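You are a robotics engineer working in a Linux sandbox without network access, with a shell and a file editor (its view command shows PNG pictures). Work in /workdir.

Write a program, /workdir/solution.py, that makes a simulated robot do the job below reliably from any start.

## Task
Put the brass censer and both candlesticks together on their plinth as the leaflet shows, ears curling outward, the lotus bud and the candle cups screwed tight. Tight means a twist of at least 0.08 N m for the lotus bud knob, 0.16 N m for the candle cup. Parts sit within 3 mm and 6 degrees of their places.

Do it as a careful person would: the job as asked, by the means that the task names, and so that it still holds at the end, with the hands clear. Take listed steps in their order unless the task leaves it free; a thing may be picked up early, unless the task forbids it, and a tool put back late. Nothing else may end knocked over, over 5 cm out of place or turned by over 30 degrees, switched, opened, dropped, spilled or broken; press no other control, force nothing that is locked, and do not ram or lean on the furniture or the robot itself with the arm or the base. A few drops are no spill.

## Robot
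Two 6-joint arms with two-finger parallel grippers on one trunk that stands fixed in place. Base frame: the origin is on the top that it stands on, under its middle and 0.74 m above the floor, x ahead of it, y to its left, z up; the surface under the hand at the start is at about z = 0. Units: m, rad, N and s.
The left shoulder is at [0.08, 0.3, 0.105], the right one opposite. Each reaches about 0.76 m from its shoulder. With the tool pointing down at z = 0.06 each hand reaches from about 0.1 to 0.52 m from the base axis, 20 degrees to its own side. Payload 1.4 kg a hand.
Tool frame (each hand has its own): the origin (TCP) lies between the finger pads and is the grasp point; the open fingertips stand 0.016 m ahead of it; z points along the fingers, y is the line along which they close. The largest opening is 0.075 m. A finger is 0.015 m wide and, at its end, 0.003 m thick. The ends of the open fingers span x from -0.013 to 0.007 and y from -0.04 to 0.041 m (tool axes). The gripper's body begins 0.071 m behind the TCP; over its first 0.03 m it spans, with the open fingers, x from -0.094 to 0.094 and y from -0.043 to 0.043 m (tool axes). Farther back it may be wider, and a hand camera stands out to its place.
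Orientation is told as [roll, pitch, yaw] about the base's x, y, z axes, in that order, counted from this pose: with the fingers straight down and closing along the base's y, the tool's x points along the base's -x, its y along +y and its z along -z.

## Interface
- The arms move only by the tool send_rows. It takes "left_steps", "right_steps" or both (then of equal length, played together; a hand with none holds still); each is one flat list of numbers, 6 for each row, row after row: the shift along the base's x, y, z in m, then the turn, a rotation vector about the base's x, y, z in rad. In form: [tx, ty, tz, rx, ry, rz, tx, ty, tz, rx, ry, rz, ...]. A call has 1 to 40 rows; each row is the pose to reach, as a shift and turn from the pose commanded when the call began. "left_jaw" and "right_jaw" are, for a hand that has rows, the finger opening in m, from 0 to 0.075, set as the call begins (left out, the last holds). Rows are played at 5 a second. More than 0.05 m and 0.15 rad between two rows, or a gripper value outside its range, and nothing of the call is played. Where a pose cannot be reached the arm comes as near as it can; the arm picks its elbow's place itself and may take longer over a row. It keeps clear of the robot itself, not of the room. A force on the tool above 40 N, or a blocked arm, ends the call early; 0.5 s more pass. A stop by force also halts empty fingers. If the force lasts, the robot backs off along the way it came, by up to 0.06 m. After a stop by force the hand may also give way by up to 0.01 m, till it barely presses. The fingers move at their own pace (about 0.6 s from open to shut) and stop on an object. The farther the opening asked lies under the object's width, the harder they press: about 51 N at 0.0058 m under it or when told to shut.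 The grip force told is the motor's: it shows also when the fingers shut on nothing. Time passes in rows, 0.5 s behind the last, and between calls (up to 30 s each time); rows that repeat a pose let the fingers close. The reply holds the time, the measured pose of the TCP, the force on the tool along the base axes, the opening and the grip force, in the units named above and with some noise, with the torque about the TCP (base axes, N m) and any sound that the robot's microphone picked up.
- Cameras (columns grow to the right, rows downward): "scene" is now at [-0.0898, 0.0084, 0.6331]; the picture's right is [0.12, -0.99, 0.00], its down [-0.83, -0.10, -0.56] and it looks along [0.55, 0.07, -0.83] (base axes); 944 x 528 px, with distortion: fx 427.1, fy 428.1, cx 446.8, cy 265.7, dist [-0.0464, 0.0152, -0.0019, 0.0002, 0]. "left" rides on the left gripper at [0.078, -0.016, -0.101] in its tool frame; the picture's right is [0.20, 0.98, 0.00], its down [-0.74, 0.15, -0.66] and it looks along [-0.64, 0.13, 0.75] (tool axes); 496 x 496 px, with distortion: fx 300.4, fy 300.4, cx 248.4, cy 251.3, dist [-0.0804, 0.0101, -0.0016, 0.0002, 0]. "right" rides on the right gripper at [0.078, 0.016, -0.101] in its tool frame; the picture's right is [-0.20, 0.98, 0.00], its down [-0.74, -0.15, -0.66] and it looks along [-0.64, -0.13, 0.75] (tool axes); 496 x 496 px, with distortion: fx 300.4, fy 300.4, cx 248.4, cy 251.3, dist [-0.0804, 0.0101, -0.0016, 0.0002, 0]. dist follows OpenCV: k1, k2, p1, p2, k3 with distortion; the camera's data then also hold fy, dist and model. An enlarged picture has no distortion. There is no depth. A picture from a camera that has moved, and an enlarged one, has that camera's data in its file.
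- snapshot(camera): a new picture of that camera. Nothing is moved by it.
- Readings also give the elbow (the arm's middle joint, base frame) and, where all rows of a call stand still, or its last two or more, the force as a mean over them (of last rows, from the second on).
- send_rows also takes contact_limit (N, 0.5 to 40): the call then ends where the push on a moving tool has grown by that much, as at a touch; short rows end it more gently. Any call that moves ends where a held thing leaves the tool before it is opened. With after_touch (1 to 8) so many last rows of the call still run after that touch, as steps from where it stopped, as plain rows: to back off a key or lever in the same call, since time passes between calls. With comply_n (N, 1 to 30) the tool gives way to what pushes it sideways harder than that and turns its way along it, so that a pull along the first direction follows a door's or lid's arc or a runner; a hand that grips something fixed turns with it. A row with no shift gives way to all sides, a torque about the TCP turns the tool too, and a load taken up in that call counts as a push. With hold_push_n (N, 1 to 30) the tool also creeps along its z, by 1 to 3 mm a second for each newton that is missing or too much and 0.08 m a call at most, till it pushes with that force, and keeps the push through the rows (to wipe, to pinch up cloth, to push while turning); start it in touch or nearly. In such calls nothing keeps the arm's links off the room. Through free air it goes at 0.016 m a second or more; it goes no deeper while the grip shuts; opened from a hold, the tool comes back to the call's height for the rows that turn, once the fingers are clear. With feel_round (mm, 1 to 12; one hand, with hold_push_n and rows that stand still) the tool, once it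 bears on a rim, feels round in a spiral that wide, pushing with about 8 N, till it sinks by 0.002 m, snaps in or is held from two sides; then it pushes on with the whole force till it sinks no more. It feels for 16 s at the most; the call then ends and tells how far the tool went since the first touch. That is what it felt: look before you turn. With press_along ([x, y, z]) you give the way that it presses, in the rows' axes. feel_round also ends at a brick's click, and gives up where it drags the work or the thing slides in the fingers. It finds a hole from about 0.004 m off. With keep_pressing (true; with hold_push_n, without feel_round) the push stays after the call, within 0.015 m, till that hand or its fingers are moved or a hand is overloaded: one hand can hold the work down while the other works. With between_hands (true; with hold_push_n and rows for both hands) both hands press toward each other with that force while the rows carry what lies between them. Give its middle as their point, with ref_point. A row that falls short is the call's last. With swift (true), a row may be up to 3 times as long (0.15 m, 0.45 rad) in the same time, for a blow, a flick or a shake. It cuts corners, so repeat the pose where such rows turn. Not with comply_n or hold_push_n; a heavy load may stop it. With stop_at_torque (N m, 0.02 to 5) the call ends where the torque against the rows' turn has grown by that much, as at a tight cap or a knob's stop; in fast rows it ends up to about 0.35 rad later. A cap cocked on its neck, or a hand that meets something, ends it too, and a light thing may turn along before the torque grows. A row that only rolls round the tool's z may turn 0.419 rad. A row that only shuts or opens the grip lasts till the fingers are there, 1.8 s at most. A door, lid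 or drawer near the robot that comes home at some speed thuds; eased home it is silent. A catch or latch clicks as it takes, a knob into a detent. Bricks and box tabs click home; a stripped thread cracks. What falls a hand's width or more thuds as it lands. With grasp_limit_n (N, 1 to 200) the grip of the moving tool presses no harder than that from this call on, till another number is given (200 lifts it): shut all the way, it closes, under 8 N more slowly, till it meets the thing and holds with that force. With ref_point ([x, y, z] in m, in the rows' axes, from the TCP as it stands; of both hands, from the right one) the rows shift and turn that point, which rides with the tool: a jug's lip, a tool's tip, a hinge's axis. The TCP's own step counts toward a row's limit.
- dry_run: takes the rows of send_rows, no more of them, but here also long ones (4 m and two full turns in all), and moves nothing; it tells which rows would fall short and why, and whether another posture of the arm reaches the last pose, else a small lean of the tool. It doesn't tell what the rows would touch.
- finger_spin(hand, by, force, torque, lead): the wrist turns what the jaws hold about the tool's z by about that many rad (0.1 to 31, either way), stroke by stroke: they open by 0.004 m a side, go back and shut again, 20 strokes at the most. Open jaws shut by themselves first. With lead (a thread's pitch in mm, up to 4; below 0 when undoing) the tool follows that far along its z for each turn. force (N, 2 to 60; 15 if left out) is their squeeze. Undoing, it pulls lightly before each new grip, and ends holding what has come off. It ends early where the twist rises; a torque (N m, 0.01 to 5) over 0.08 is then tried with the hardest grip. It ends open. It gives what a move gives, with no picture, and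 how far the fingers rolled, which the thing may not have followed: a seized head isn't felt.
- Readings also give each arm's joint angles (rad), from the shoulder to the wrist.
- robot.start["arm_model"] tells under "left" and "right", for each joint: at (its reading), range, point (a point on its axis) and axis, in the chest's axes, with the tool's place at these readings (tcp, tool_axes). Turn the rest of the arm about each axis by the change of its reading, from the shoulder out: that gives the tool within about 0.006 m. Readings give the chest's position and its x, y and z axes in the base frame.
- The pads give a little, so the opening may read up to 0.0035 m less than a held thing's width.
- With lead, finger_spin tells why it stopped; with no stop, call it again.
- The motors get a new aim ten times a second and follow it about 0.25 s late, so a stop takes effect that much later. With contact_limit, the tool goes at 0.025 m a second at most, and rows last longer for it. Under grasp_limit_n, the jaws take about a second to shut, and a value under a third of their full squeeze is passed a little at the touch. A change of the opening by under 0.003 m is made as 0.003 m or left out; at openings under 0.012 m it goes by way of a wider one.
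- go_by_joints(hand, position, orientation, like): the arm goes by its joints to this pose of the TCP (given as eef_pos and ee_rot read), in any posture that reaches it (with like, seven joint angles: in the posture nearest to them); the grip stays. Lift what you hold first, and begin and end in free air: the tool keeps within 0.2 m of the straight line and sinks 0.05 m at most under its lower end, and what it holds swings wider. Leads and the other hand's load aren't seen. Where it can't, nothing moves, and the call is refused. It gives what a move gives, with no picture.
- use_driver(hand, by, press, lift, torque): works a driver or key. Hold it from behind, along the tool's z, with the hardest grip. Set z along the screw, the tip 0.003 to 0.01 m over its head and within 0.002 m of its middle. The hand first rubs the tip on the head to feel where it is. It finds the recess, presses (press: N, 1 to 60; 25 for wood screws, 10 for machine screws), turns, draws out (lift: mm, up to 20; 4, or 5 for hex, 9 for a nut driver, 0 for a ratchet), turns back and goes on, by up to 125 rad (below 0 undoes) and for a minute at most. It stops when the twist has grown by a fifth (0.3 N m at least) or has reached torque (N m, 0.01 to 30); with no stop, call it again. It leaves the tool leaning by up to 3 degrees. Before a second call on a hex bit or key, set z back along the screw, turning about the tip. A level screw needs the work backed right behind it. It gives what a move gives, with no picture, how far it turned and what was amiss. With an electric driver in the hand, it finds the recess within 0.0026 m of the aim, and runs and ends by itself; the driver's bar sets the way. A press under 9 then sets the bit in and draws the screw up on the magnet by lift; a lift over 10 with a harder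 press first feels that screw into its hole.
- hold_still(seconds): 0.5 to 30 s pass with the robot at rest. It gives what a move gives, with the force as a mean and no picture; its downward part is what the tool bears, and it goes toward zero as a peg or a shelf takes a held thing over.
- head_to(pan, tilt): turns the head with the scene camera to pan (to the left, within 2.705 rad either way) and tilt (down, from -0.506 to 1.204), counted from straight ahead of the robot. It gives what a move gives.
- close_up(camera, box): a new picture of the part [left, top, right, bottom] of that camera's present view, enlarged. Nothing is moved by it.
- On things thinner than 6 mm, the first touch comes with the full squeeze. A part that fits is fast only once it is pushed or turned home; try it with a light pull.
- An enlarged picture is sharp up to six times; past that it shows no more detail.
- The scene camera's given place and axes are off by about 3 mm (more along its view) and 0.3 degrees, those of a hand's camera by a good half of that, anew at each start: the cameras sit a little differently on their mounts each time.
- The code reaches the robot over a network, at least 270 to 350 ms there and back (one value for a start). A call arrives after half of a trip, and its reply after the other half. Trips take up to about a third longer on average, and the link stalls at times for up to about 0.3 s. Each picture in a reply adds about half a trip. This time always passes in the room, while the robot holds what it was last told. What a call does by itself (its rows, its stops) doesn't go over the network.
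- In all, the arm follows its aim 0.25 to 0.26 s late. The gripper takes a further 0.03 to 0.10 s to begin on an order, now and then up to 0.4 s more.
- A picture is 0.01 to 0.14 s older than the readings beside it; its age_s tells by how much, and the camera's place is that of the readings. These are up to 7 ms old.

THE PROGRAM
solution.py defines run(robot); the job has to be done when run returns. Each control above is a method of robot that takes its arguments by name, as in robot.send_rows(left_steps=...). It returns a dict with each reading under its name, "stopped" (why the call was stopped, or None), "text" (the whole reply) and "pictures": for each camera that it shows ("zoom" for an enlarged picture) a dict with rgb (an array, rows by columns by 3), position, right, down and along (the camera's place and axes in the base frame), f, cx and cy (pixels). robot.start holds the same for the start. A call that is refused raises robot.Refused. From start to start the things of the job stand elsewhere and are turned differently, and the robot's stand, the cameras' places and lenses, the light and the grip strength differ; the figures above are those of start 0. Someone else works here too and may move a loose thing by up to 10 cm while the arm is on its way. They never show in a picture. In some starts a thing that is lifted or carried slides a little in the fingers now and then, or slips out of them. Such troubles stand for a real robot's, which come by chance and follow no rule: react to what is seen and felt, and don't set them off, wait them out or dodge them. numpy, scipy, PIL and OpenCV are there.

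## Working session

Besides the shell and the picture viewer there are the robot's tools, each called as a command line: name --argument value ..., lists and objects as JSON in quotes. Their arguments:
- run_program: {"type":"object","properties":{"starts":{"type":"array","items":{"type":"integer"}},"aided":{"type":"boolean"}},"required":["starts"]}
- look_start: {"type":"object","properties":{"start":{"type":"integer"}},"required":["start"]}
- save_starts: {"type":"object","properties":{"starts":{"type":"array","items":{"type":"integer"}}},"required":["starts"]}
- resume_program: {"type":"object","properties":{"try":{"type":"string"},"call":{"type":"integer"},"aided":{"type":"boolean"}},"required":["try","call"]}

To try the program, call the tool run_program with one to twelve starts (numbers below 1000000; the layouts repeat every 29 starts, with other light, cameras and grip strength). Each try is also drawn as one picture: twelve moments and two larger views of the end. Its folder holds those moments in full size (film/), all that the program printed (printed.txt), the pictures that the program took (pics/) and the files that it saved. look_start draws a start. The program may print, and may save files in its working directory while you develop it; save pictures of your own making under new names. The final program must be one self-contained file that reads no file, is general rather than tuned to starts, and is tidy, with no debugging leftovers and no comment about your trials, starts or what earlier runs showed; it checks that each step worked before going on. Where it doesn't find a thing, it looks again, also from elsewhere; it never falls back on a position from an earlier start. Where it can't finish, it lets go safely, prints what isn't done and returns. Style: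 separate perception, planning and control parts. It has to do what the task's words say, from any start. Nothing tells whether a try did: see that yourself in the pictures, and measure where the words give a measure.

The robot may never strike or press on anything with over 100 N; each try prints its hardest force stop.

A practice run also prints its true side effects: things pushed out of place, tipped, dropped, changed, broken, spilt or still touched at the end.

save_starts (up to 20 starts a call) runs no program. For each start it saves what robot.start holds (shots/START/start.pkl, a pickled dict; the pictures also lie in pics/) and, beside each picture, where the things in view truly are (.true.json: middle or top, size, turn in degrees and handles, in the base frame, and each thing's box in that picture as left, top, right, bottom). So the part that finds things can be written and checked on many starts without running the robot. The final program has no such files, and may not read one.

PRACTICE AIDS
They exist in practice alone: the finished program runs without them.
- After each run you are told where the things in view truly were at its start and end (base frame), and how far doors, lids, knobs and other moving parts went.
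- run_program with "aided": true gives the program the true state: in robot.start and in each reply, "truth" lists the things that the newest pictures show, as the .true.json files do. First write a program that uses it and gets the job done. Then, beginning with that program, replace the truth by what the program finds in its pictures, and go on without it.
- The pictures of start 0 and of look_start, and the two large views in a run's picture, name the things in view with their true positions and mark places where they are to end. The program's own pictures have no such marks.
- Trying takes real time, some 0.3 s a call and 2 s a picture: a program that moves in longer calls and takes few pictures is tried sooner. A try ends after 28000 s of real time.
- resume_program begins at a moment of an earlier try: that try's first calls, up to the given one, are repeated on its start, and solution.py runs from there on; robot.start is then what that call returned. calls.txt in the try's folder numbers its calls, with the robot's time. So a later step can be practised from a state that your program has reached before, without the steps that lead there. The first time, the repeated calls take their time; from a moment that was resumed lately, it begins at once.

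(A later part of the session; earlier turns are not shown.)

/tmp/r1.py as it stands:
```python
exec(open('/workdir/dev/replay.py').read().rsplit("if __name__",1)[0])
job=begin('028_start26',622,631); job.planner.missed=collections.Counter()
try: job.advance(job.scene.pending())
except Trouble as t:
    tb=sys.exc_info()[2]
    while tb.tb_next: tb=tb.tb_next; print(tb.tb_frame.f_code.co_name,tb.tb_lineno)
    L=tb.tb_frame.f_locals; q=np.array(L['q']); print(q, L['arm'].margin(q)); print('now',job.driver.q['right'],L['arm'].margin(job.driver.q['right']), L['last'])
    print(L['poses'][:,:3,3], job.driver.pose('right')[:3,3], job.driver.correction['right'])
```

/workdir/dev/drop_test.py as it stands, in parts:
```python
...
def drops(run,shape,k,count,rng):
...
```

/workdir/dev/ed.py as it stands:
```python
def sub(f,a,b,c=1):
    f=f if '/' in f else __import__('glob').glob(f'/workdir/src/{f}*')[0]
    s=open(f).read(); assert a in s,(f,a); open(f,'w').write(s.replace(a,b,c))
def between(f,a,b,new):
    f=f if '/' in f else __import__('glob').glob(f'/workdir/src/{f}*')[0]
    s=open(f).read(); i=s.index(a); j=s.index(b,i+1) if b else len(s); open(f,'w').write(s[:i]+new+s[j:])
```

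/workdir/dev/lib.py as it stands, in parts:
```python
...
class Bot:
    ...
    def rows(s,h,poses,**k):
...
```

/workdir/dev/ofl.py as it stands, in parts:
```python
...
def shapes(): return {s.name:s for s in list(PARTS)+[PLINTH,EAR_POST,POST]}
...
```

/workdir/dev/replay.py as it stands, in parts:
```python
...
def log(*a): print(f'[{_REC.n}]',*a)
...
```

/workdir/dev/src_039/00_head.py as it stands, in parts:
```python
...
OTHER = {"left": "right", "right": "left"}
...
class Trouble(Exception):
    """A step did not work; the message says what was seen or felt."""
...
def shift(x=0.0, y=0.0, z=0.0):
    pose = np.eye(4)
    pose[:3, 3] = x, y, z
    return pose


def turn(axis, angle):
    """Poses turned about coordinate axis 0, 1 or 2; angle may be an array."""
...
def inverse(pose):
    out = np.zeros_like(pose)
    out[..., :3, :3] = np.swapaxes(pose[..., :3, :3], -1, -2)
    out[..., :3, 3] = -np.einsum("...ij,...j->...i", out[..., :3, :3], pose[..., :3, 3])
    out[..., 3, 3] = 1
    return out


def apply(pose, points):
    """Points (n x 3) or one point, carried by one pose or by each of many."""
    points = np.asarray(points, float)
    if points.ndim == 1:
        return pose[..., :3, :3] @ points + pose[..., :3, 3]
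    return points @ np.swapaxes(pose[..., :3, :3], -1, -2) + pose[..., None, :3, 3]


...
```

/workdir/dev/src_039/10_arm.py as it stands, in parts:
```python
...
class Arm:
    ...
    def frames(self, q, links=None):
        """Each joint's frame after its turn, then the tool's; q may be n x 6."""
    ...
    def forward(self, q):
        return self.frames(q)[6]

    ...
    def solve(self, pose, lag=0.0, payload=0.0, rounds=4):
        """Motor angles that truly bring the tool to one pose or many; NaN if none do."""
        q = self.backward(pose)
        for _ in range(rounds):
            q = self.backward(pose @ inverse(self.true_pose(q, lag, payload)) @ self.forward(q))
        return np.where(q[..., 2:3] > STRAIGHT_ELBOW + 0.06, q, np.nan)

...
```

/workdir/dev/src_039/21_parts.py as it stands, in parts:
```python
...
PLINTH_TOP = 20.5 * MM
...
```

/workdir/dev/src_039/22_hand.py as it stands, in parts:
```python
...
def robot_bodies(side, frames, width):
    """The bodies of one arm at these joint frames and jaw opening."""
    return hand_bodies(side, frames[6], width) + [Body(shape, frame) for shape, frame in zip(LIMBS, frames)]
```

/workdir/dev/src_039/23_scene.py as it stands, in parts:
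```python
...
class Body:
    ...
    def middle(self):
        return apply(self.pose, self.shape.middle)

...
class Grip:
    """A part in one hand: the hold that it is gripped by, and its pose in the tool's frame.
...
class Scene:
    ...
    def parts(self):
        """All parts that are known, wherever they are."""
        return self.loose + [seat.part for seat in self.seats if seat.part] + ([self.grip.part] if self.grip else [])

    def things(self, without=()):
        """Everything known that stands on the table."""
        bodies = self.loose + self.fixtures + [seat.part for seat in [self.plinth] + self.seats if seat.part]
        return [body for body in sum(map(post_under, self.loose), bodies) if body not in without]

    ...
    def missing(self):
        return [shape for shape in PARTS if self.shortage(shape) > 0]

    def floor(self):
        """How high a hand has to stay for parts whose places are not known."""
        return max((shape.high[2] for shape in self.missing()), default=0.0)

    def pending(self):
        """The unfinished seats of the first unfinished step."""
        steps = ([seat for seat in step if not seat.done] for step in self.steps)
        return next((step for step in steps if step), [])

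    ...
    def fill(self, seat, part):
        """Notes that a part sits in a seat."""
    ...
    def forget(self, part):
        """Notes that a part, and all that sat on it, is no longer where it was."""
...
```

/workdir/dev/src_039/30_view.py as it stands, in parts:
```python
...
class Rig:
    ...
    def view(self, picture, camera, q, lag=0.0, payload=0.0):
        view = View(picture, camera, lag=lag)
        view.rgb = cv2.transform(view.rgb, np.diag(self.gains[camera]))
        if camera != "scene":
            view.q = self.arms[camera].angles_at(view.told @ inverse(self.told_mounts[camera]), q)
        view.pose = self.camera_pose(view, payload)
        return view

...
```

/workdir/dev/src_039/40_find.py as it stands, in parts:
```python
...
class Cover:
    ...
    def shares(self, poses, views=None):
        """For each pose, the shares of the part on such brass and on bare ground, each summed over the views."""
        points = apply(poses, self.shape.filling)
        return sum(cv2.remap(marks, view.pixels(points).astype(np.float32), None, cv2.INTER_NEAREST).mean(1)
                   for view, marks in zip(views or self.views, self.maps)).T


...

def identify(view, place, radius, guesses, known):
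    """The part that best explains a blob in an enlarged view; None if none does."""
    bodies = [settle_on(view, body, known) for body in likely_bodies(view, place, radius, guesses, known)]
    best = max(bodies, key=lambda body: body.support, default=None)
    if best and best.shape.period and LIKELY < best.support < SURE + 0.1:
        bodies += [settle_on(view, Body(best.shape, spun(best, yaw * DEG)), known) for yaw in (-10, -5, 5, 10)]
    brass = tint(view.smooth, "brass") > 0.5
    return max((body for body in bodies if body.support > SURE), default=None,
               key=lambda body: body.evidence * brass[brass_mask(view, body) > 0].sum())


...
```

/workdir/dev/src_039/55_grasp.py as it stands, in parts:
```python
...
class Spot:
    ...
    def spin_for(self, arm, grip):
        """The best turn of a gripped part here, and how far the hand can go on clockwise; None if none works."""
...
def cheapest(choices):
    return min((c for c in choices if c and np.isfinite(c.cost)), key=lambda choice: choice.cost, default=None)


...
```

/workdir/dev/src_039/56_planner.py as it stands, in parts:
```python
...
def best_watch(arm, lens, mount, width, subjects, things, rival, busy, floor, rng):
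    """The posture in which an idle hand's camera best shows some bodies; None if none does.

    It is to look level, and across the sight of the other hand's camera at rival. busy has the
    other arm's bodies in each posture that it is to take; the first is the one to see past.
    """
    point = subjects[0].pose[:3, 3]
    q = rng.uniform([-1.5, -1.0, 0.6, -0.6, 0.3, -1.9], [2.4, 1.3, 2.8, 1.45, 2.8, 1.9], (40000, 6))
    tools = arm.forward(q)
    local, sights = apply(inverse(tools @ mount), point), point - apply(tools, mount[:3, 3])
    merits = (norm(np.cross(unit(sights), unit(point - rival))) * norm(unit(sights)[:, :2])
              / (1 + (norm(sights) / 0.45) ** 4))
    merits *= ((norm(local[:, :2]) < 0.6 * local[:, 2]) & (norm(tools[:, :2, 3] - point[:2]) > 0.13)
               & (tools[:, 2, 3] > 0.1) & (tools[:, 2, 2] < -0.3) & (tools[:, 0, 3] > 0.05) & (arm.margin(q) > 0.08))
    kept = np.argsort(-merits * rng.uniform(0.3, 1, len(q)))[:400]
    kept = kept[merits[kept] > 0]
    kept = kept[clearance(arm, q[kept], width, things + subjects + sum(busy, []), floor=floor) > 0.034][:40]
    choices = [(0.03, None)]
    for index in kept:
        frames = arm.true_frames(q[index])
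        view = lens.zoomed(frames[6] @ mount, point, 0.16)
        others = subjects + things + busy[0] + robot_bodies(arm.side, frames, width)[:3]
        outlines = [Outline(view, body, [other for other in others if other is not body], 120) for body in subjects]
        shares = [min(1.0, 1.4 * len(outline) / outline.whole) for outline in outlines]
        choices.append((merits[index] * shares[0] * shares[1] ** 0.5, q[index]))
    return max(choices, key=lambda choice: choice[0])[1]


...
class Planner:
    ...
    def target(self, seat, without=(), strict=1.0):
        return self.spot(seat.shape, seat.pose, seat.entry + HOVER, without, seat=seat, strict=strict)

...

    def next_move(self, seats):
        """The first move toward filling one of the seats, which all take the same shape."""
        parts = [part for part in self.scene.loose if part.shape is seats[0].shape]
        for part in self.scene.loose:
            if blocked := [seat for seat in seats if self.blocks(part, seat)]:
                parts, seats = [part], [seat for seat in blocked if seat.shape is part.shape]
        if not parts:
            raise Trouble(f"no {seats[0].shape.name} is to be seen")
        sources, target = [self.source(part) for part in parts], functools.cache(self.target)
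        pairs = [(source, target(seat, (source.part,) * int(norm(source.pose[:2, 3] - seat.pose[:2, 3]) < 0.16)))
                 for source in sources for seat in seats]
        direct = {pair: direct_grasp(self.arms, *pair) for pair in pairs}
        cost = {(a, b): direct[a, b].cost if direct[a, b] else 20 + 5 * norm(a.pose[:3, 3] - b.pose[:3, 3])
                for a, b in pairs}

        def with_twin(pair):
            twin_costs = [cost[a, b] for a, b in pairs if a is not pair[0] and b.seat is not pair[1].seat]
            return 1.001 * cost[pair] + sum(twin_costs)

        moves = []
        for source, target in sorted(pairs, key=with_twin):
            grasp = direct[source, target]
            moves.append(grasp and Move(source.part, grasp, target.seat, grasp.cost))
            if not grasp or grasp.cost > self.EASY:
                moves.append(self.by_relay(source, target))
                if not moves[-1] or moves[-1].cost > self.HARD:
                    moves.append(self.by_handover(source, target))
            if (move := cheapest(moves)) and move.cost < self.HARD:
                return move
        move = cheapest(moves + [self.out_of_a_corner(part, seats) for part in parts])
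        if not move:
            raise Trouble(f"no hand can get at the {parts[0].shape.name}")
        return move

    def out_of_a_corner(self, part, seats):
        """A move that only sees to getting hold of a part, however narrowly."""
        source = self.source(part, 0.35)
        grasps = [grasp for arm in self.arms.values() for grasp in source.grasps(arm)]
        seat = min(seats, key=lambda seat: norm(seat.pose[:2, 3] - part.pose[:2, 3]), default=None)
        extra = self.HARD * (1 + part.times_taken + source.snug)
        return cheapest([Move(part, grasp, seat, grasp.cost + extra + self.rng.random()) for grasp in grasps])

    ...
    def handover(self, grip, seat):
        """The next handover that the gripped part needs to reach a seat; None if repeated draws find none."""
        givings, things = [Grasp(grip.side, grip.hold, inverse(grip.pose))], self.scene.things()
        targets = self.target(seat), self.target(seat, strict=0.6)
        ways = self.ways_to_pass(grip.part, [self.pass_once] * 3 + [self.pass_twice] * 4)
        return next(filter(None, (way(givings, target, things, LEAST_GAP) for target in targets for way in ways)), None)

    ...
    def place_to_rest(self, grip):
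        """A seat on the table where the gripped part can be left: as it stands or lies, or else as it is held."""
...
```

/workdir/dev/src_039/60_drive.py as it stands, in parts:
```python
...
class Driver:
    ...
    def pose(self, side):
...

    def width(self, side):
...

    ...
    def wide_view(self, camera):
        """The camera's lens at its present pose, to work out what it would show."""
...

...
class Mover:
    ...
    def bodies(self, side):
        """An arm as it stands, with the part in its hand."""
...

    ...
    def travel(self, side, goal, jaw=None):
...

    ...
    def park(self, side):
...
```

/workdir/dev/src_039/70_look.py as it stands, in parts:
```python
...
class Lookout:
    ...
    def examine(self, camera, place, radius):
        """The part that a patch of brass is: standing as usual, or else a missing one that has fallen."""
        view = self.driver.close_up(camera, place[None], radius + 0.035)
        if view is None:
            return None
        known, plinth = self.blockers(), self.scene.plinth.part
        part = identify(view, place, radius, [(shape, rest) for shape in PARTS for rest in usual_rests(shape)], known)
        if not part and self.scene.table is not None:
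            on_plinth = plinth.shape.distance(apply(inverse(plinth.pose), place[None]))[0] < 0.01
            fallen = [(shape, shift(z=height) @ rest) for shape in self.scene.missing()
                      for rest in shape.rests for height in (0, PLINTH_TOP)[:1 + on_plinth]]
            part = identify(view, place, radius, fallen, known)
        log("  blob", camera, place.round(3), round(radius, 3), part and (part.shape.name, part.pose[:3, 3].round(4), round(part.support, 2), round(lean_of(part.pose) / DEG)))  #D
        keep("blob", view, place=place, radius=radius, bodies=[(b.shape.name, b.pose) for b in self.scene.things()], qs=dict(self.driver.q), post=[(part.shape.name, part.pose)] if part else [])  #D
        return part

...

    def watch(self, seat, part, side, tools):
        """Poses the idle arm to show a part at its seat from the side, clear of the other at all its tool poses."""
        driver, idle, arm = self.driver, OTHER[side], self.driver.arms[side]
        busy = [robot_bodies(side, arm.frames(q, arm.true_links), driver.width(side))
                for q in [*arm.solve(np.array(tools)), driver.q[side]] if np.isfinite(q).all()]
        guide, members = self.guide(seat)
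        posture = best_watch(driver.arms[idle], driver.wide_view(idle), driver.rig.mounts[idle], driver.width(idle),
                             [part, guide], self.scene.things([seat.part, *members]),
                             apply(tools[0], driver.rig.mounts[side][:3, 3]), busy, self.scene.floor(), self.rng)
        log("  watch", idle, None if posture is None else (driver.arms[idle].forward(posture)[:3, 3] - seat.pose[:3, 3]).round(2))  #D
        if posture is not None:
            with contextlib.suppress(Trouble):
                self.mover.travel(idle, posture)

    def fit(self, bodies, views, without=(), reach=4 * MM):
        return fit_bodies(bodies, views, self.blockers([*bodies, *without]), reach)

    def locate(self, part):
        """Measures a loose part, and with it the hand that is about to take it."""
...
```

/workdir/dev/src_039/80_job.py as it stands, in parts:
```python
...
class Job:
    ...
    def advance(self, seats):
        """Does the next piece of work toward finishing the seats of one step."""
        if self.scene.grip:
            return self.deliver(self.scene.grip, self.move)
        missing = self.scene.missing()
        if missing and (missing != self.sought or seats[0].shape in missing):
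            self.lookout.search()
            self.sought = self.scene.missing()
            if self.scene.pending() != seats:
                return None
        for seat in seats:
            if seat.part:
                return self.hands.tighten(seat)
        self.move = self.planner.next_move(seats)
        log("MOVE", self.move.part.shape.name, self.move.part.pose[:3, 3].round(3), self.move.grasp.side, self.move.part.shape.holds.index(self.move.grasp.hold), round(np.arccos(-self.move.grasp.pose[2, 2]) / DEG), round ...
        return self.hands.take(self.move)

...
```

```bash
cd /workdir && cat > dev/drop_chain.py <<'E'
__name__='x'
exec(open('/workdir/dev/drop_test.py').read())
def chain(job,b):
    sc,pl,ARMS=job.scene,job.planner,job.driver.arms; seats=sc.pending(); tag=''
    try:
        for pick in range(5):
            try: m=pl.next_move(seats)
            except Trouble: return 'X'
            if m.part is not b:
                twin=m.part; sc.loose.remove(twin); sc.fixtures.append(twin)
                try: return chain(job,b)
                finally: sc.fixtures.remove(twin); sc.loose.append(twin)
            g=m.grasp; sc.forget(b); b.times_taken+=1; sc.grip=Grip(g.side,b,g.hold,inverse(g.pose)); seat=m.seat; sp=None
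            for k in range(4):
                if not seat: break
                if sp:=pl.target(seat).spin_for(ARMS[g.side],sc.grip): break
                h=pl.handover(sc.grip,seat)
                if not h: break
                g=h.taking; sc.grip=Grip(g.side,b,g.hold,inverse(g.pose))
            if sp and seat.base: return '.' if not pick else str(pick+1)
            if not sp:
                try: seat=pl.place_to_rest(sc.grip)
                except Trouble: return 'S'
                sp=pl.target(seat).spin_for(ARMS[g.side],sc.grip)
            b.pose=seat.pose@turn(2,sp[0]); sc.fill(seat,b)
        return 'L'
    finally: sc.grip=None
runs=[os.path.basename(r) for r in sorted(glob.glob('/workdir/runs/03[23]_start*'))]
for name in sys.argv[2:]:
    shape=shapes()[name]; tot=collections.Counter(); rows=[]; t0=time.time()
    for i,run in enumerate(runs[::2]):
        row=''
        for job,b,onp in drops(run,shape,1,int(sys.argv[1]),np.random.default_rng(i)):
            up=round(b.pose[2,2],1); r=chain(job,b); tot['plinth' if onp else 'table',float(up),r]+=1; row+=r
        rows.append(row)
    print(name,' '.join(rows),sorted(tot.items()),round(time.time()-t0),flush=True)
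E
(timeout 3000 python3 dev/drop_chain.py 4 "censer stand" "censer bowl" "censer lid" "lotus bud" "censer ear" > /tmp/d0.txt 2>&1 &  timeout 3000 python3 dev/drop_chain.py 4 "candlestick foot" "fluted stem" "drip pan" "plain neck" "candle cup" > /tmp/d1.txt 2>&1; wait); cat /tmp/d0.txt /tmp/d1.txt
```

```text
Still running in the background as job /tmp/bash_jobs.1000/6ae7876496f5 (pid 22899).
```

```bash
cat /tmp/d0.txt /tmp/d1.txt
```

```text
censer stand .... .... .... .... .... .... .... .... .... .... [(('plinth', 1.0, '.'), 20), (('table', 1.0, '.'), 20)] 25
censer bowl .... .2.2 .... ...2 .2.. .... .2.. ..X. .X.2 .2.2 [(('table', -1.0, 'X'), 2), (('table', -0.8, '.'), 8), (('table', -0.5, '.'), 4), (('table', -0.5, '2'), 3), (('table', -0.1, '.'), 6), (('table', -0.1, '2'), 2), (('table', 0.2, '.'), 6), (('table', 0.2, '2'), 3), (('table', 0.6, '.'), 4), (('table', 0.8, '.'), 1), (('table', 1.0, '.'), 1)] 193
censer lid .... .... .... .... .... .... .... .... .... .... [(('plinth', 1.0, '.'), 1), (('table', -0.7, '.'), 21), (('table', 1.0, '.'), 18)] 265
lotus bud 2.3. 2.22 2222 .22. .222 .2.2 2.22 .22. ...2 3... [(('plinth', -0.2, '2'), 1), (('plinth', -0.2, '3'), 1), (('plinth', 0.1, '.'), 1), (('plinth', 1.0, '.'), 3), (('table', -0.2, '.'), 2), (('table', -0.2, '2'), 13), (('table', 0.1, '.'), 1), (('table', 0.1, '2'), 6), (('table', 0.1, '3'), 1), (('table', 1.0, '.'), 10), (('table', 1.0, '2'), 1)] 100
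censer ear .... XX.. .X.. .... .X.. .X.. .X.. X.X. .... .... [(('plinth', 0.0, '.'), 3), (('plinth', 0.0, 'X'), 6), (('table', 0.0, '.'), 29), (('table', 0.0, 'X'), 2)] 196
candlestick foot .... .... .... .... .... ..2. .... .... .... .2.. [(('plinth', -0.2, '.'), 8), (('plinth', 1.0, '.'), 7), (('table', -0.2, '.'), 8), (('table', -0.2, '2'), 2), (('table', 1.0, '.'), 15)] 203
fluted stem .... .... .... X... .... .... .... .... ..2. .... [(('plinth', -1.0, '.'), 1), (('plinth', 0.2, '.'), 2), (('table', -1.0, '.'), 13), (('table', -1.0, 'X'), 1), (('table', -0.2, '.'), 4), (('table', -0.1, '.'), 6), (('table', 0.2, '.'), 5), (('table', 0.2, '2'), 1), (('table', 1.0, '.'), 7)] 228
drip pan .... .... .... .... .... .... .... .... .... .... [(('table', 1.0, '.'), 40)] 51
plain neck ...X .... .... .... .... .... .2.. .... .... .... [(('plinth', -1.0, '.'), 1), (('plinth', 0.0, '.'), 2), (('plinth', 0.0, '2'), 1), (('plinth', 1.0, '.'), 1), (('table', -1.0, '.'), 12), (('table', -1.0, 'X'), 1), (('table', 0.0, '.'), 8), (('table', 1.0, '.'), 14)] 200
candle cup X... .... X.X2 .... ..2. .... ..XX .... ..X2 X... [(('plinth', -1.0, 'X'), 1), (('plinth', 0.2, 'X'), 3), (('table', -1.0, '.'), 7), (('table', -1.0, 'X'), 3), (('table', 0.2, '.'), 8), (('table', 0.2, '2'), 3), (('table', 1.0, '.'), 15)] 99
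```

```bash
cd /workdir && cat dev/rec.py; cat dev/few.py; sed -n '/^class Mover/,$p' src/60_drive.py; sed -n '/^def usual_rests/,/^class Cover/p' src/40_find.py
```

```text
import pickle, time, traceback
np.set_printoptions(precision=4,suppress=True,linewidth=200)
_LOG=open('log.txt','w')
_REC=None
def log(*a): print(f'[{_REC.n if _REC else 0} {_REC.clock if _REC else 0:.0f}s]',*a,file=_LOG,flush=True)
class Recorder:
    def __init__(s,robot):
        global _REC; _REC=s
        s._r=robot; s.start=robot.start; s.Refused=robot.Refused; s.n=0; s.f=open('rec.pkl','wb'); s.truth=robot.start.get('truth'); s.clock=0
    def __getattr__(s,name):
        def f(**k):
            r=getattr(s._r,name)(**k); s.n+=1; s.clock=r.get('clock',s.clock)
            if r.get('truth'): s.truth=r['truth']
            pickle.dump(dict(n=s.n,name=name,args=k,reply={a:b for a,b in r.items() if a!='pictures'},npic=len(r['pictures'])),s.f); s.f.flush()
            extra=[l for l in r['text'].split('\n') if not l.startswith(('left_','right_','chest','clock','head pan','truth')) and 'joints allow' not in l]
            if r['stopped'] or (extra and name not in('snapshot','close_up')): log(name,'STOPPED' if r['stopped'] else 'says',r['stopped'],extra)
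            return r
        return f
_VF=open('views.pkl','wb')
def keep(tag,view,**k):
    pickle.dump(dict(tag=tag,n=getattr(view,'n',_REC.n),camera=view.camera,pose=view.pose,q=view.q,lag=view.lag,**k),_VF); _VF.flush()
import io
_SHAPES=lambda:{s.name:s for s in list(PARTS)+[PLINTH,EAR_POST,POST]}
class _P(pickle.Pickler):
    def persistent_id(s,o):
        if isinstance(o,Shape) and o.name in _SHAPES(): return ('shape',o.name)
        if isinstance(o,Recorder): return ('robot',)
        if isinstance(o,Hold):
            for sh in PARTS:
                if o in sh.holds: return ('hold',sh.name,sh.holds.index(o))
        if isinstance(o,View): return ('none',)
        if isinstance(o,np.ndarray) and o.ndim==3 and o.dtype==np.uint8: return ('img',o.shape)
class _U(pickle.Unpickler):
    def find_class(s,m,n): return globals()[n] if m=='solution_x' else super().find_class(m,n)
    def persistent_load(s,p): return _SHAPES()[p[1]] if p[0]=='shape' else _SHAPES()[p[1]].holds[p[2]] if p[0]=='hold' else _REC if p[0]=='robot' else np.zeros(p[1],np.uint8) if p[0]=='img' else None
def checkpoint(o,tag=''):
    import sys,types
    m=sys.modules.setdefault('solution_x',types.ModuleType('solution_x'))
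    for k,c in list(globals().items()):
        if isinstance(c,type) and c.__module__==__name__ or isinstance(c,type) and c.__module__=='solution_x': c.__module__='solution_x'; setattr(m,k,c)
    log('CHECKPOINT',_REC.n,tag); f=open(f'ck_{_REC.n}.pkl','wb'); _P(f).dump(o); f.close()
def restore(run,n):
    import glob
    o=_U(open(glob.glob(f'/workdir/runs/{run}')[0]+f'/ck_{n}.pkl','rb')).load()
    for s in o.scene.seats+([o.move.seat] if o.move and o.move.seat else []): s.__dict__.setdefault('tightenings',0); s.__dict__.setdefault('refusals',0)
    return o
def mm(step): return (np.array(step)/np.repeat([MM,DEG],3)).round(1)

_view_of=Driver.view_of
def _vo(s,picture,camera):
    v=_view_of(s,picture,camera); v.n=_REC.n; return v
Driver.view_of=_vo
def truth_error(b):
    c=[np.array(t['centre']) for t in _REC.truth or [] if b.shape.name in t['name']]
    if not c: return ''
    e=min((b.middle-p for p in c),key=norm)
    return f'ERR{(e/MM).round(1)}' if norm(e)<0.03 else ''
def log_fit(L,tag,bodies,views,fitted,prior,without,reach):
    d=L.driver; found=fit_bodies.found
    pri=[(([(p.corners,p.look,p.give,p.round) for p in n.pieces] if not isinstance(n,str) else n),p,c) for n,p,c in prior]
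    pickle.dump(dict(tag='fit',what=tag,n=_REC.n,views=[(v.n,v.camera,v.pose) for v in views],doubts=[v.doubt for v in views],hands=[b.hand for b in bodies],prior=pri,post=[b.pose for b in bodies],support=[b.support for b in bodies],reach=reach,
        others=[(b.shape.name,b.pose) for b in L.blockers([*bodies,*without]) if b.shape.look!='robot'],frames={s:d.frames(s) for s in SIDES},widths={s:d.width(s) for s in SIDES},gains=d.rig.gains),_VF); _VF.flush()
    def S(a): return np.array2string(a,separator=' ',max_line_width=200).replace('  ',' ').replace('  ',' ')
    log('  ',tag,' | '.join(f"{b.shape.name[-5:]} {S(mm(difference(b.pose,p[1])))} {b.support:.2f} "+','.join(f'{len(found[k][0])}:{found[k][1].mean():.2f}' for k in found if k[1]==i)+' '+truth_error(b) for i,(b,p) in enumerate(zip(bodies,prior))),
        *[f'cam{S(mm(difference(w.pose,v.pose))[:3])}' for v,w in zip(views,fitted) if v.camera!='scene'])
def after_survey(job):
    sc=job.scene; checkpoint(job,'survey')
    L=[b for b in sc.fixtures if b.shape.name=='leaflet']
    log('LEAFLET',[(b.pose[:3,3].round(3),round(yaw_of(b.pose)/DEG),b.shape.low.round(3),b.shape.high.round(3)) for b in L],'MISSING',[s.name for s in sc.missing()])
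    if L and _REC.truth:
        P=apply(L[0].pose,L[0].shape.corners); job.lookout.face(P.mean(0),200); keep('leaflet',job.driver.close_up('scene',P,0.0))
def truth_askew():
    T=_REC.truth or []; b=[t for t in T if 'bowl' in t['name']]; p=[t for t in T if 'plinth' in t['name']]
    return ('truth',(b[0]['yaw']-p[0]['yaw']+90)%180-90) if b and p else ''
import sys
_fit=Lookout.fit
def _fit_logged(s,bodies,views,without=(),reach=4*MM):
    tag={'measure_plinth':'plinth','check_seats':'seat','measure_turn':'turn','sight':'grip','sight_offered':'offered'}.get(sys._getframe(1).f_code.co_name,sys._getframe(1).f_code.co_name)
    prior=[(b.shape if b.shape.name=="stack" else b.shape.name,b.pose,b.doubt) for b in bodies]
    fitted=_fit(s,bodies,views,without,reach); log_fit(s,tag,bodies,views,fitted,prior,without,reach); return fitted
Lookout.fit=_fit_logged
def truth_offsets():
    T={t['name']:t for t in _REC.truth or []}; _REC.plinth=T.get('altar plinth') or getattr(_REC,'plinth',None)
    return [((np.array(T[n]['centre'][:2])-_REC.plinth['centre'][:2])/MM).round().tolist() for n in('censer stand','censer bowl','censer lid') if n in T and _REC.plinth]
Job.TRIES_FOR_A_STEP=9
class Mover:
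    """Takes the arms through free air."""

    def __init__(self, driver, scene, rng):
        self.driver, self.scene, self.rng = driver, scene, rng

    def grip(self, side):
        return self.scene.grip if self.scene.grip and self.scene.grip.side == side else None

    def bodies(self, side):
        """An arm as it stands, with the part in its hand."""
        frames, grip = self.driver.frames(side), self.grip(side)
        if grip:
            grip.part.pose = frames[6] @ grip.pose
        return robot_bodies(side, frames, self.driver.width(side)) + ([grip.part] if grip else [])

    def obstacles(self, side):
        return self.scene.things() + self.bodies(OTHER[side])

    def gaps(self, side, q):
        return clearance(self.driver.arms[side], q, self.driver.width(side), self.obstacles(side), self.grip(side))

    def backed_off(self, side, tool):
        """A pose back along the fingers from a tool pose, as far as the joints and the things around allow."""
        arm, shares = self.driver.arms[side], np.array([1, 0.75, 0.5, 0.25, 0])
        ways = np.array([arm.eased(tool @ shift(z=-back), tool[:3, 3], SWAY * back) for back in shares * BACK_OFF])
        q = arm.solve(ways)
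        roomy = (arm.margin(q) > JOINT_MARGIN) & (self.gaps(side, np.nan_to_num(q)) > 0)
        return ways[np.argmax(4 * (arm.margin(q) > 0) + 2 * (shares >= 0.5) + roomy)]

    def route(self, side, goal, jaw=0.0):
        """Postures, close together, along a clear way to a goal."""
        start = self.driver.q[side]
        if np.isnan(goal).any():
            raise Trouble(f"the {side} arm does not reach there")
        corners = Router(self.driver.arms[side], start, goal, max(jaw, self.driver.width(side)), self.obstacles(side),
                         self.grip(side), self.scene.floor()).route(self.rng)
        if corners is None:
            self.back_out(side)
            raise Trouble(f"the {side} arm has no clear way")
        return np.concatenate([np.linspace(a, b, 11)[1:] for a, b in zip([start, *corners], corners)])

    def follow(self, side, route, jaw=None):
        grip = self.grip(side)
        self.check(side, self.driver.swing(side, route, 0.028 if grip else 0.038, jaw))

    def check(self, side, stopped=None):
        """Raises Trouble if the gripped part has left its hand, or an arm's move was stopped."""
        grip, let_slip = self.scene.grip, self.grip(side) and "left the tool" in str(stopped)
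        if let_slip or (grip and self.driver.width(grip.side) < 0.35 * grip.hold.width):
            self.scene.forget(grip.part)
            self.driver.payload[grip.side] = 0.0
            raise Trouble(f"the {grip.part.shape.name} slipped out of the fingers")
        if stopped:
            raise Trouble(f"the {side} arm was stopped: {stopped}")

    def back_out(self, side):
        """Frees an arm that stands too close to something, by a short way up and back."""
        q = self.driver.q[side][None]
        postures = waypoints_near(self.driver.arms[side], q, 60, self.rng)
        if self.gaps(side, q)[0] < LEAST_GAP / 2 and len(postures):
            gaps = sum(share * self.gaps(side, q + share * (postures - q)) for share in (0.25, 0.5, 1))
            self.follow(side, postures[gaps.argmax()])

    def travel(self, side, goal, jaw=None):
        if abs(self.driver.q[side] - goal).max() > 0.03:
            self.follow(side, self.route(side, goal, jaw or 0.0), jaw)

    def rise(self, side):
        """Takes a hand up above all parts by a short way."""
        arm, q = self.driver.arms[side], self.driver.q[side]
        if self.driver.pose(side)[2, 3] > 0.21:
            return
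        postures = waypoints_between(arm, np.array([q, q]), 200, 0.7, self.rng)
        postures = postures[(arm.forward(postures)[:, 2, 3] > 0.22) & (self.gaps(side, postures) > 0.02)]
        if len(postures):
            self.travel(side, postures[norm((postures - q) * JOINT_WEIGHTS).argmin()])

    def park(self, side):
        if self.scene.missing():
            self.rise(side)
        self.travel(side, parked(self.driver.arms[side]))


def usual_rests(shape):
    """How a part stands at the start: upright, but the bud lies and the ears are in their block."""
    if shape is KNOB:
        return [rest for rest in shape.rests if abs(rest[2, 2]) < 0.5]
    return [EAR_IN_BLOCK if shape is EAR else np.eye(4)]


class Cover:
```

```bash
cd /workdir && cat > /tmp/edit.py <<'E'
exec(open('/workdir/dev/ed.py').read())
sub('40','''def identify(view, place, radius, guesses, known):''','''def unsunk(body, eye, grounds):
    """A body's pose, drawn toward the eye that saw it until it is not below the nearest of some ground heights."""
    lowest, sight = apply(body.pose, body.shape.corners)[:, 2].min(), body.middle - eye
    depth = max(min(grounds, key=lambda ground: abs(ground - lowest)) - lowest, 0.0)
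    return shift(*sight * depth / sight[2]) @ body.pose


def identify(view, place, radius, guesses, known):''')
sub('70','''            fallen = [(shape, shift(z=height) @ rest) for shape in self.scene.missing()
                      for rest in shape.rests for height in (0, PLINTH_TOP)[:1 + on_plinth]]
            part = identify(view, place, radius, fallen, known)
''','''            grounds = (0, PLINTH_TOP)[:1 + on_plinth]
            fallen = [(shape, shift(z=ground) @ rest) for shape in self.scene.missing()
                      for rest in shape.rests for ground in grounds]
            if part := identify(view, place, radius, fallen, known):
                part.pose = unsunk(part, view.eye, grounds)
''')
between('70','    def watch(self, seat, part, side, tools):','    def fit(self, bodies','''    def show(self, side, subjects, without, rival, busy):
        """Poses an idle arm, if it can be done, so that its camera shows some bodies across the sight from rival."""
        driver = self.driver
        posture = best_watch(driver.arms[side], driver.wide_view(side), driver.rig.mounts[side], driver.width(side),
                             subjects, self.scene.things(without), rival, busy, self.scene.floor(), self.rng)
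        log("  watch", side, None if posture is None else (driver.arms[side].forward(posture)[:3, 3] - subjects[0].pose[:3, 3]).round(2))  #D
        if posture is not None:
            with contextlib.suppress(Trouble):
                self.mover.travel(side, posture)

    def watch(self, seat, part, side, tools):
        """Poses the idle arm to show a part at its seat from the side, clear of the other at all its tool poses."""
        driver, arm = self.driver, self.driver.arms[side]
        busy = [robot_bodies(side, arm.frames(q, arm.true_links), driver.width(side))
                for q in [*arm.solve(np.array(tools)), driver.q[side]] if np.isfinite(q).all()]
        guide, members = self.guide(seat)
        self.show(OTHER[side], [part, guide], [seat.part, *members],
                  apply(tools[0], driver.rig.mounts[side][:3, 3]), busy)

    def look_round(self, part):
        """Measures a loose part anew, with the nearer hand's camera at its side."""
        side = "left" if part.middle[1] > 0 else "right"
        self.mover.park(OTHER[side])
        self.show(side, [part], [part], self.driver.wide_view("scene").eye, [self.mover.bodies(OTHER[side])])
        self.locate(part)

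''')
sub('56','shares[0] * shares[1] ** 0.5','shares[0] * shares[-1] ** 0.5')
sub('56','''It is to look level, and across the sight of the other hand's camera at rival.''','''It is to look level, and across the sight of another camera at rival.''')
sub('56','''    def next_move(self, seats):
        """The first move toward filling one of the seats, which all take the same shape."""
''','''    def due(self, seats):
        """The loose parts and the seats to choose from, for seats that take one shape; a part in their way is first."""
''')
sub('56','''            raise Trouble(f"no {seats[0].shape.name} is to be seen")
''','''            raise Trouble(f"no {seats[0].shape.name} is to be seen")
        return parts, seats

    def next_move(self, parts, seats):
        """The first move toward bringing one of the parts to one of the seats; None if no hand can get at any."""
''')
sub('56','''        move = cheapest(moves + [self.out_of_a_corner(part, seats) for part in parts])
        if not move:
            raise Trouble(f"no hand can get at the {parts[0].shape.name}")
        return move
''','''        return cheapest(moves + [self.out_of_a_corner(part, seats) for part in parts])
''')
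sub('80','''        self.move = self.planner.next_move(seats)
''','''        parts, seats = self.planner.due(seats)
        self.move = self.planner.next_move(parts, seats)
        if not self.move:
            for part in parts:
                self.lookout.look_round(part)
            raise Trouble(f"no hand can get at the {parts[0].shape.name}")
''')
E
python3 /tmp/edit.py && diff -r dev/src_039 src; awk 'length>120 && !/#D$/' src/*.py; grep -n "next_move" dev/*.py | grep -v final_ | cut -c1-120; sed -n 500,560p runs/039_start174/calls.txt | tr '\n' ';'; cat dev/r1.py
```

```text
diff -r dev/src_039/40_find.py src/40_find.py
263a264,270
> def unsunk(body, eye, grounds):
>     """A body's pose, drawn toward the eye that saw it until it is not below the nearest of some ground heights."""
>     lowest, sight = apply(body.pose, body.shape.corners)[:, 2].min(), body.middle - eye
>     depth = max(min(grounds, key=lambda ground: abs(ground - lowest)) - lowest, 0.0)
>     return shift(*sight * depth / sight[2]) @ body.pose
> 
> 
diff -r dev/src_039/56_planner.py src/56_planner.py
34c34
<     It is to look level, and across the sight of the other hand's camera at rival. busy has the
---
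>     It is to look level, and across the sight of another camera at rival. busy has the
55c55
<         choices.append((merits[index] * shares[0] * shares[1] ** 0.5, q[index]))
---
>         choices.append((merits[index] * shares[0] * shares[-1] ** 0.5, q[index]))
112,113c112,113
<     def next_move(self, seats):
<         """The first move toward filling one of the seats, which all take the same shape."""
---
>     def due(self, seats):
>         """The loose parts and the seats to choose from, for seats that take one shape; a part in their way is first."""
119a120,123
>         return parts, seats
> 
>     def next_move(self, parts, seats):
>         """The first move toward bringing one of the parts to one of the seats; None if no hand can get at any."""
141,144c145
<         move = cheapest(moves + [self.out_of_a_corner(part, seats) for part in parts])
<         if not move:
<             raise Trouble(f"no hand can get at the {parts[0].shape.name}")
<         return move
---
>         return cheapest(moves + [self.out_of_a_corner(part, seats) for part in parts])
diff -r dev/src_039/70_look.py src/70_look.py
185,187c185,189
<             fallen = [(shape, shift(z=height) @ rest) for shape in self.scene.missing()
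<                       for rest in shape.rests for height in (0, PLINTH_TOP)[:1 + on_plinth]]
<             part = identify(view, place, radius, fallen, known)
---
>             grounds = (0, PLINTH_TOP)[:1 + on_plinth]
>             fallen = [(shape, shift(z=ground) @ rest) for shape in self.scene.missing()
>                       for rest in shape.rests for ground in grounds]
>             if part := identify(view, place, radius, fallen, known):
>                 part.pose = unsunk(part, view.eye, grounds)
238a241,250
>     def show(self, side, subjects, without, rival, busy):
>         """Poses an idle arm, if it can be done, so that its camera shows some bodies across the sight from rival."""
>         driver = self.driver
>         posture = best_watch(driver.arms[side], driver.wide_view(side), driver.rig.mounts[side], driver.width(side),
>                              subjects, self.scene.things(without), rival, busy, self.scene.floor(), self.rng)
>         log("  watch", side, None if posture is None else (driver.arms[side].forward(posture)[:3, 3] - subjects[0].pose[:3, 3]).round(2))  #D
>         if posture is not None:
>             with contextlib.suppress(Trouble):
>                 self.mover.travel(side, posture)
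> 
241c253
<         driver, idle, arm = self.driver, OTHER[side], self.driver.arms[side]
---
>         driver, arm = self.driver, self.driver.arms[side]
245,251c257,265
<         posture = best_watch(driver.arms[idle], driver.wide_view(idle), driver.rig.mounts[idle], driver.width(idle),
<                              [part, guide], self.scene.things([seat.part, *members]),
<                              apply(tools[0], driver.rig.mounts[side][:3, 3]), busy, self.scene.floor(), self.rng)
<         log("  watch", idle, None if posture is None else (driver.arms[idle].forward(posture)[:3, 3] - seat.pose[:3, 3]).round(2))  #D
<         if posture is not None:
<             with contextlib.suppress(Trouble):
<                 self.mover.travel(idle, posture)
---
>         self.show(OTHER[side], [part, guide], [seat.part, *members],
>                   apply(tools[0], driver.rig.mounts[side][:3, 3]), busy)
> 
>     def look_round(self, part):
>         """Measures a loose part anew, with the nearer hand's camera at its side."""
>         side = "left" if part.middle[1] > 0 else "right"
>         self.mover.park(OTHER[side])
>         self.show(side, [part], [part], self.driver.wide_view("scene").eye, [self.mover.bodies(OTHER[side])])
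>         self.locate(part)
diff -r dev/src_039/80_job.py src/80_job.py
52c52,57
<         self.move = self.planner.next_move(seats)
---
>         parts, seats = self.planner.due(seats)
>         self.move = self.planner.next_move(parts, seats)
>         if not self.move:
>             for part in parts:
>                 self.lookout.look_round(part)
>             raise Trouble(f"no hand can get at the {parts[0].shape.name}")
dev/drop_chain.py:7:            try: m=pl.next_move(seats)
dev/plan_ck.py:12:        try: m=pl.next_move(seats)
dev/plan_test.py:23:        try: m=pl.next_move(seats)
500 898.8 s go_by_joints;501 900.6 s send_rows;502 902.6 s send_rows;503 903.8 s send_rows;504 904.8 s go_by_joints;505 906.7 s send_rows;506 908.7 s send_rows;507 919.4 s send_rows;508 920.6 s send_rows;509 923.1 s send_rows;510 923.4 s close_up;511 923.9 s close_up;512 924.3 s close_up;513 926.7 s send_rows;514 927.9 s send_rows;515 929.5 s send_rows;516 931.3 s send_rows;517 931.7 s close_up;518 932.1 s close_up;519 932.6 s close_up;520 941.3 s send_rows;521 943.2 s send_rows;522 943.5 s snapshot;523 944.0 s snapshot;524 946.4 s send_rows;525 946.8 s close_up;526 947.2 s close_up;527 947.8 s dry_run;528 949.5 s send_rows;529 951.1 s send_rows;530 952.9 s send_rows;531 954.9 s send_rows;532 955.2 s close_up;533 955.7 s close_up;534 956.3 s close_up;535 956.8 s close_up;536 957.3 s close_up;537 957.8 s close_up;538 961.5 s send_rows;539 961.9 s snapshot;540 962.4 s snapshot;541 965.9 s send_rows;542 971.9 s send_rows;543 972.2 s close_up;544 972.6 s close_up;545 973.1 s close_up;546 974.3 s close_up;547 974.8 s close_up;548 975.2 s close_up;549 977.7 s send_rows;550 978.9 s send_rows;551 979.2 s close_up;552 979.7 s close_up;553 980.2 s close_up;554 982.4 s send_rows;555 984.4 s send_rows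;556 985.6 s send_rows;557 987.5 s send_rows;558 989.3 s send_rows;559 989.6 s close_up;560 990.1 s close_up;def probe(j):
    d=j.d; rng=np.random.default_rng(0); out=[]
    for side in SIDES:
        arm=d.arms[side]; sg=arm.sign
        for k in range(70):
            aim=[np.array([0,0.]),arm.base[:2],arm.base[:2]*[1,-1],np.array([0.06,0.])][k%4]
            for _ in range(3000):
                a=rng.uniform(-1.6,1.6); p0=np.r_[aim+0.26*np.array([np.cos(a),np.sin(a)]),rng.uniform(0.02,0.2)]; p1=np.r_[aim+rng.normal(size=2)*0.03,p0[2]]
                h=np.arctan2(*(p0[:2]-arm.base[:2])[::-1])+rng.normal()*0.5; T=tool_pose(p0,h,rng.uniform(-0.5,1.0))@turn(2,rng.normal()*0.7)
                Ts=np.array([make_pose(T[:3,:3],p) for p in np.linspace(p0,p1,33)]); Q=arm.backward(Ts); ok=arm.margin(Q)>0.03
                n=len(ok) if ok.all() else int(np.argmin(ok))
                if n>14 and clearance(arm,Q[:1],0.04,j.fixtures[:1]+j.robot(SIDES[side=='left']))[0]>0.039 and clearance(arm,Q[n-1:n],0.04,j.fixtures[:1]+j.robot(SIDES[side=='left']))[0]<0.01: break
            mid=arm.forward(np.linspace(d.command[side],arm.backward(tool_pose([0.35,0.2*sg,0.22],0,0.6)),4)[1:])
            rows=np.r_[mid,Ts[:n]]; o=arm.forward(d.command[side])
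            try: r=d.robot._r.dry_run(**{side+'_steps':np.ravel([difference(t,o) for t in rows]).tolist()})
            except Exception as e: log(e); continue
            out.append(dict(side=side,kind=k%4,Q=Q[:n],text=r['text'],qs=dict(d.q)))
    pickle.dump(out,open('probe.pkl','wb'))
def run(robot):
    robot=Recorder(robot); j=None
    try:
        j=setup(robot); P=j.plinth
        if abs(P.pose[1,3]-0.167)<0.01: probe(j)
        elif abs(P.pose[1,3]+0.02)<0.01:
            st=j.step(STAND,P,shift(z=PLINTH_TOP),.005,[P]); bo=j.step(BOWL,st,shift(z=.045),.010,[st]); li=j.step(LID,bo,shift(z=.068),.007,[bo])
            j.step(KNOB,li,shift(z=.035),.008,[li],True); screw(j)
        else:
            f=j.step(FOOT,P,shift(RING_OFFSET,0,PLINTH_TOP),.005,[P]); top=[]
            for sh,z in((STEM,35.7),(PAN,85.7),(NECK,101.7),(CUP,139.7)): top=[j.step(sh,f,shift(z=z*MM),(148-z)*MM,[f]+top,sh is CUP)]
            screw(j)
    except Exception: log(traceback.format_exc()); print('EXC'); checkpoint(j,'exc')
```

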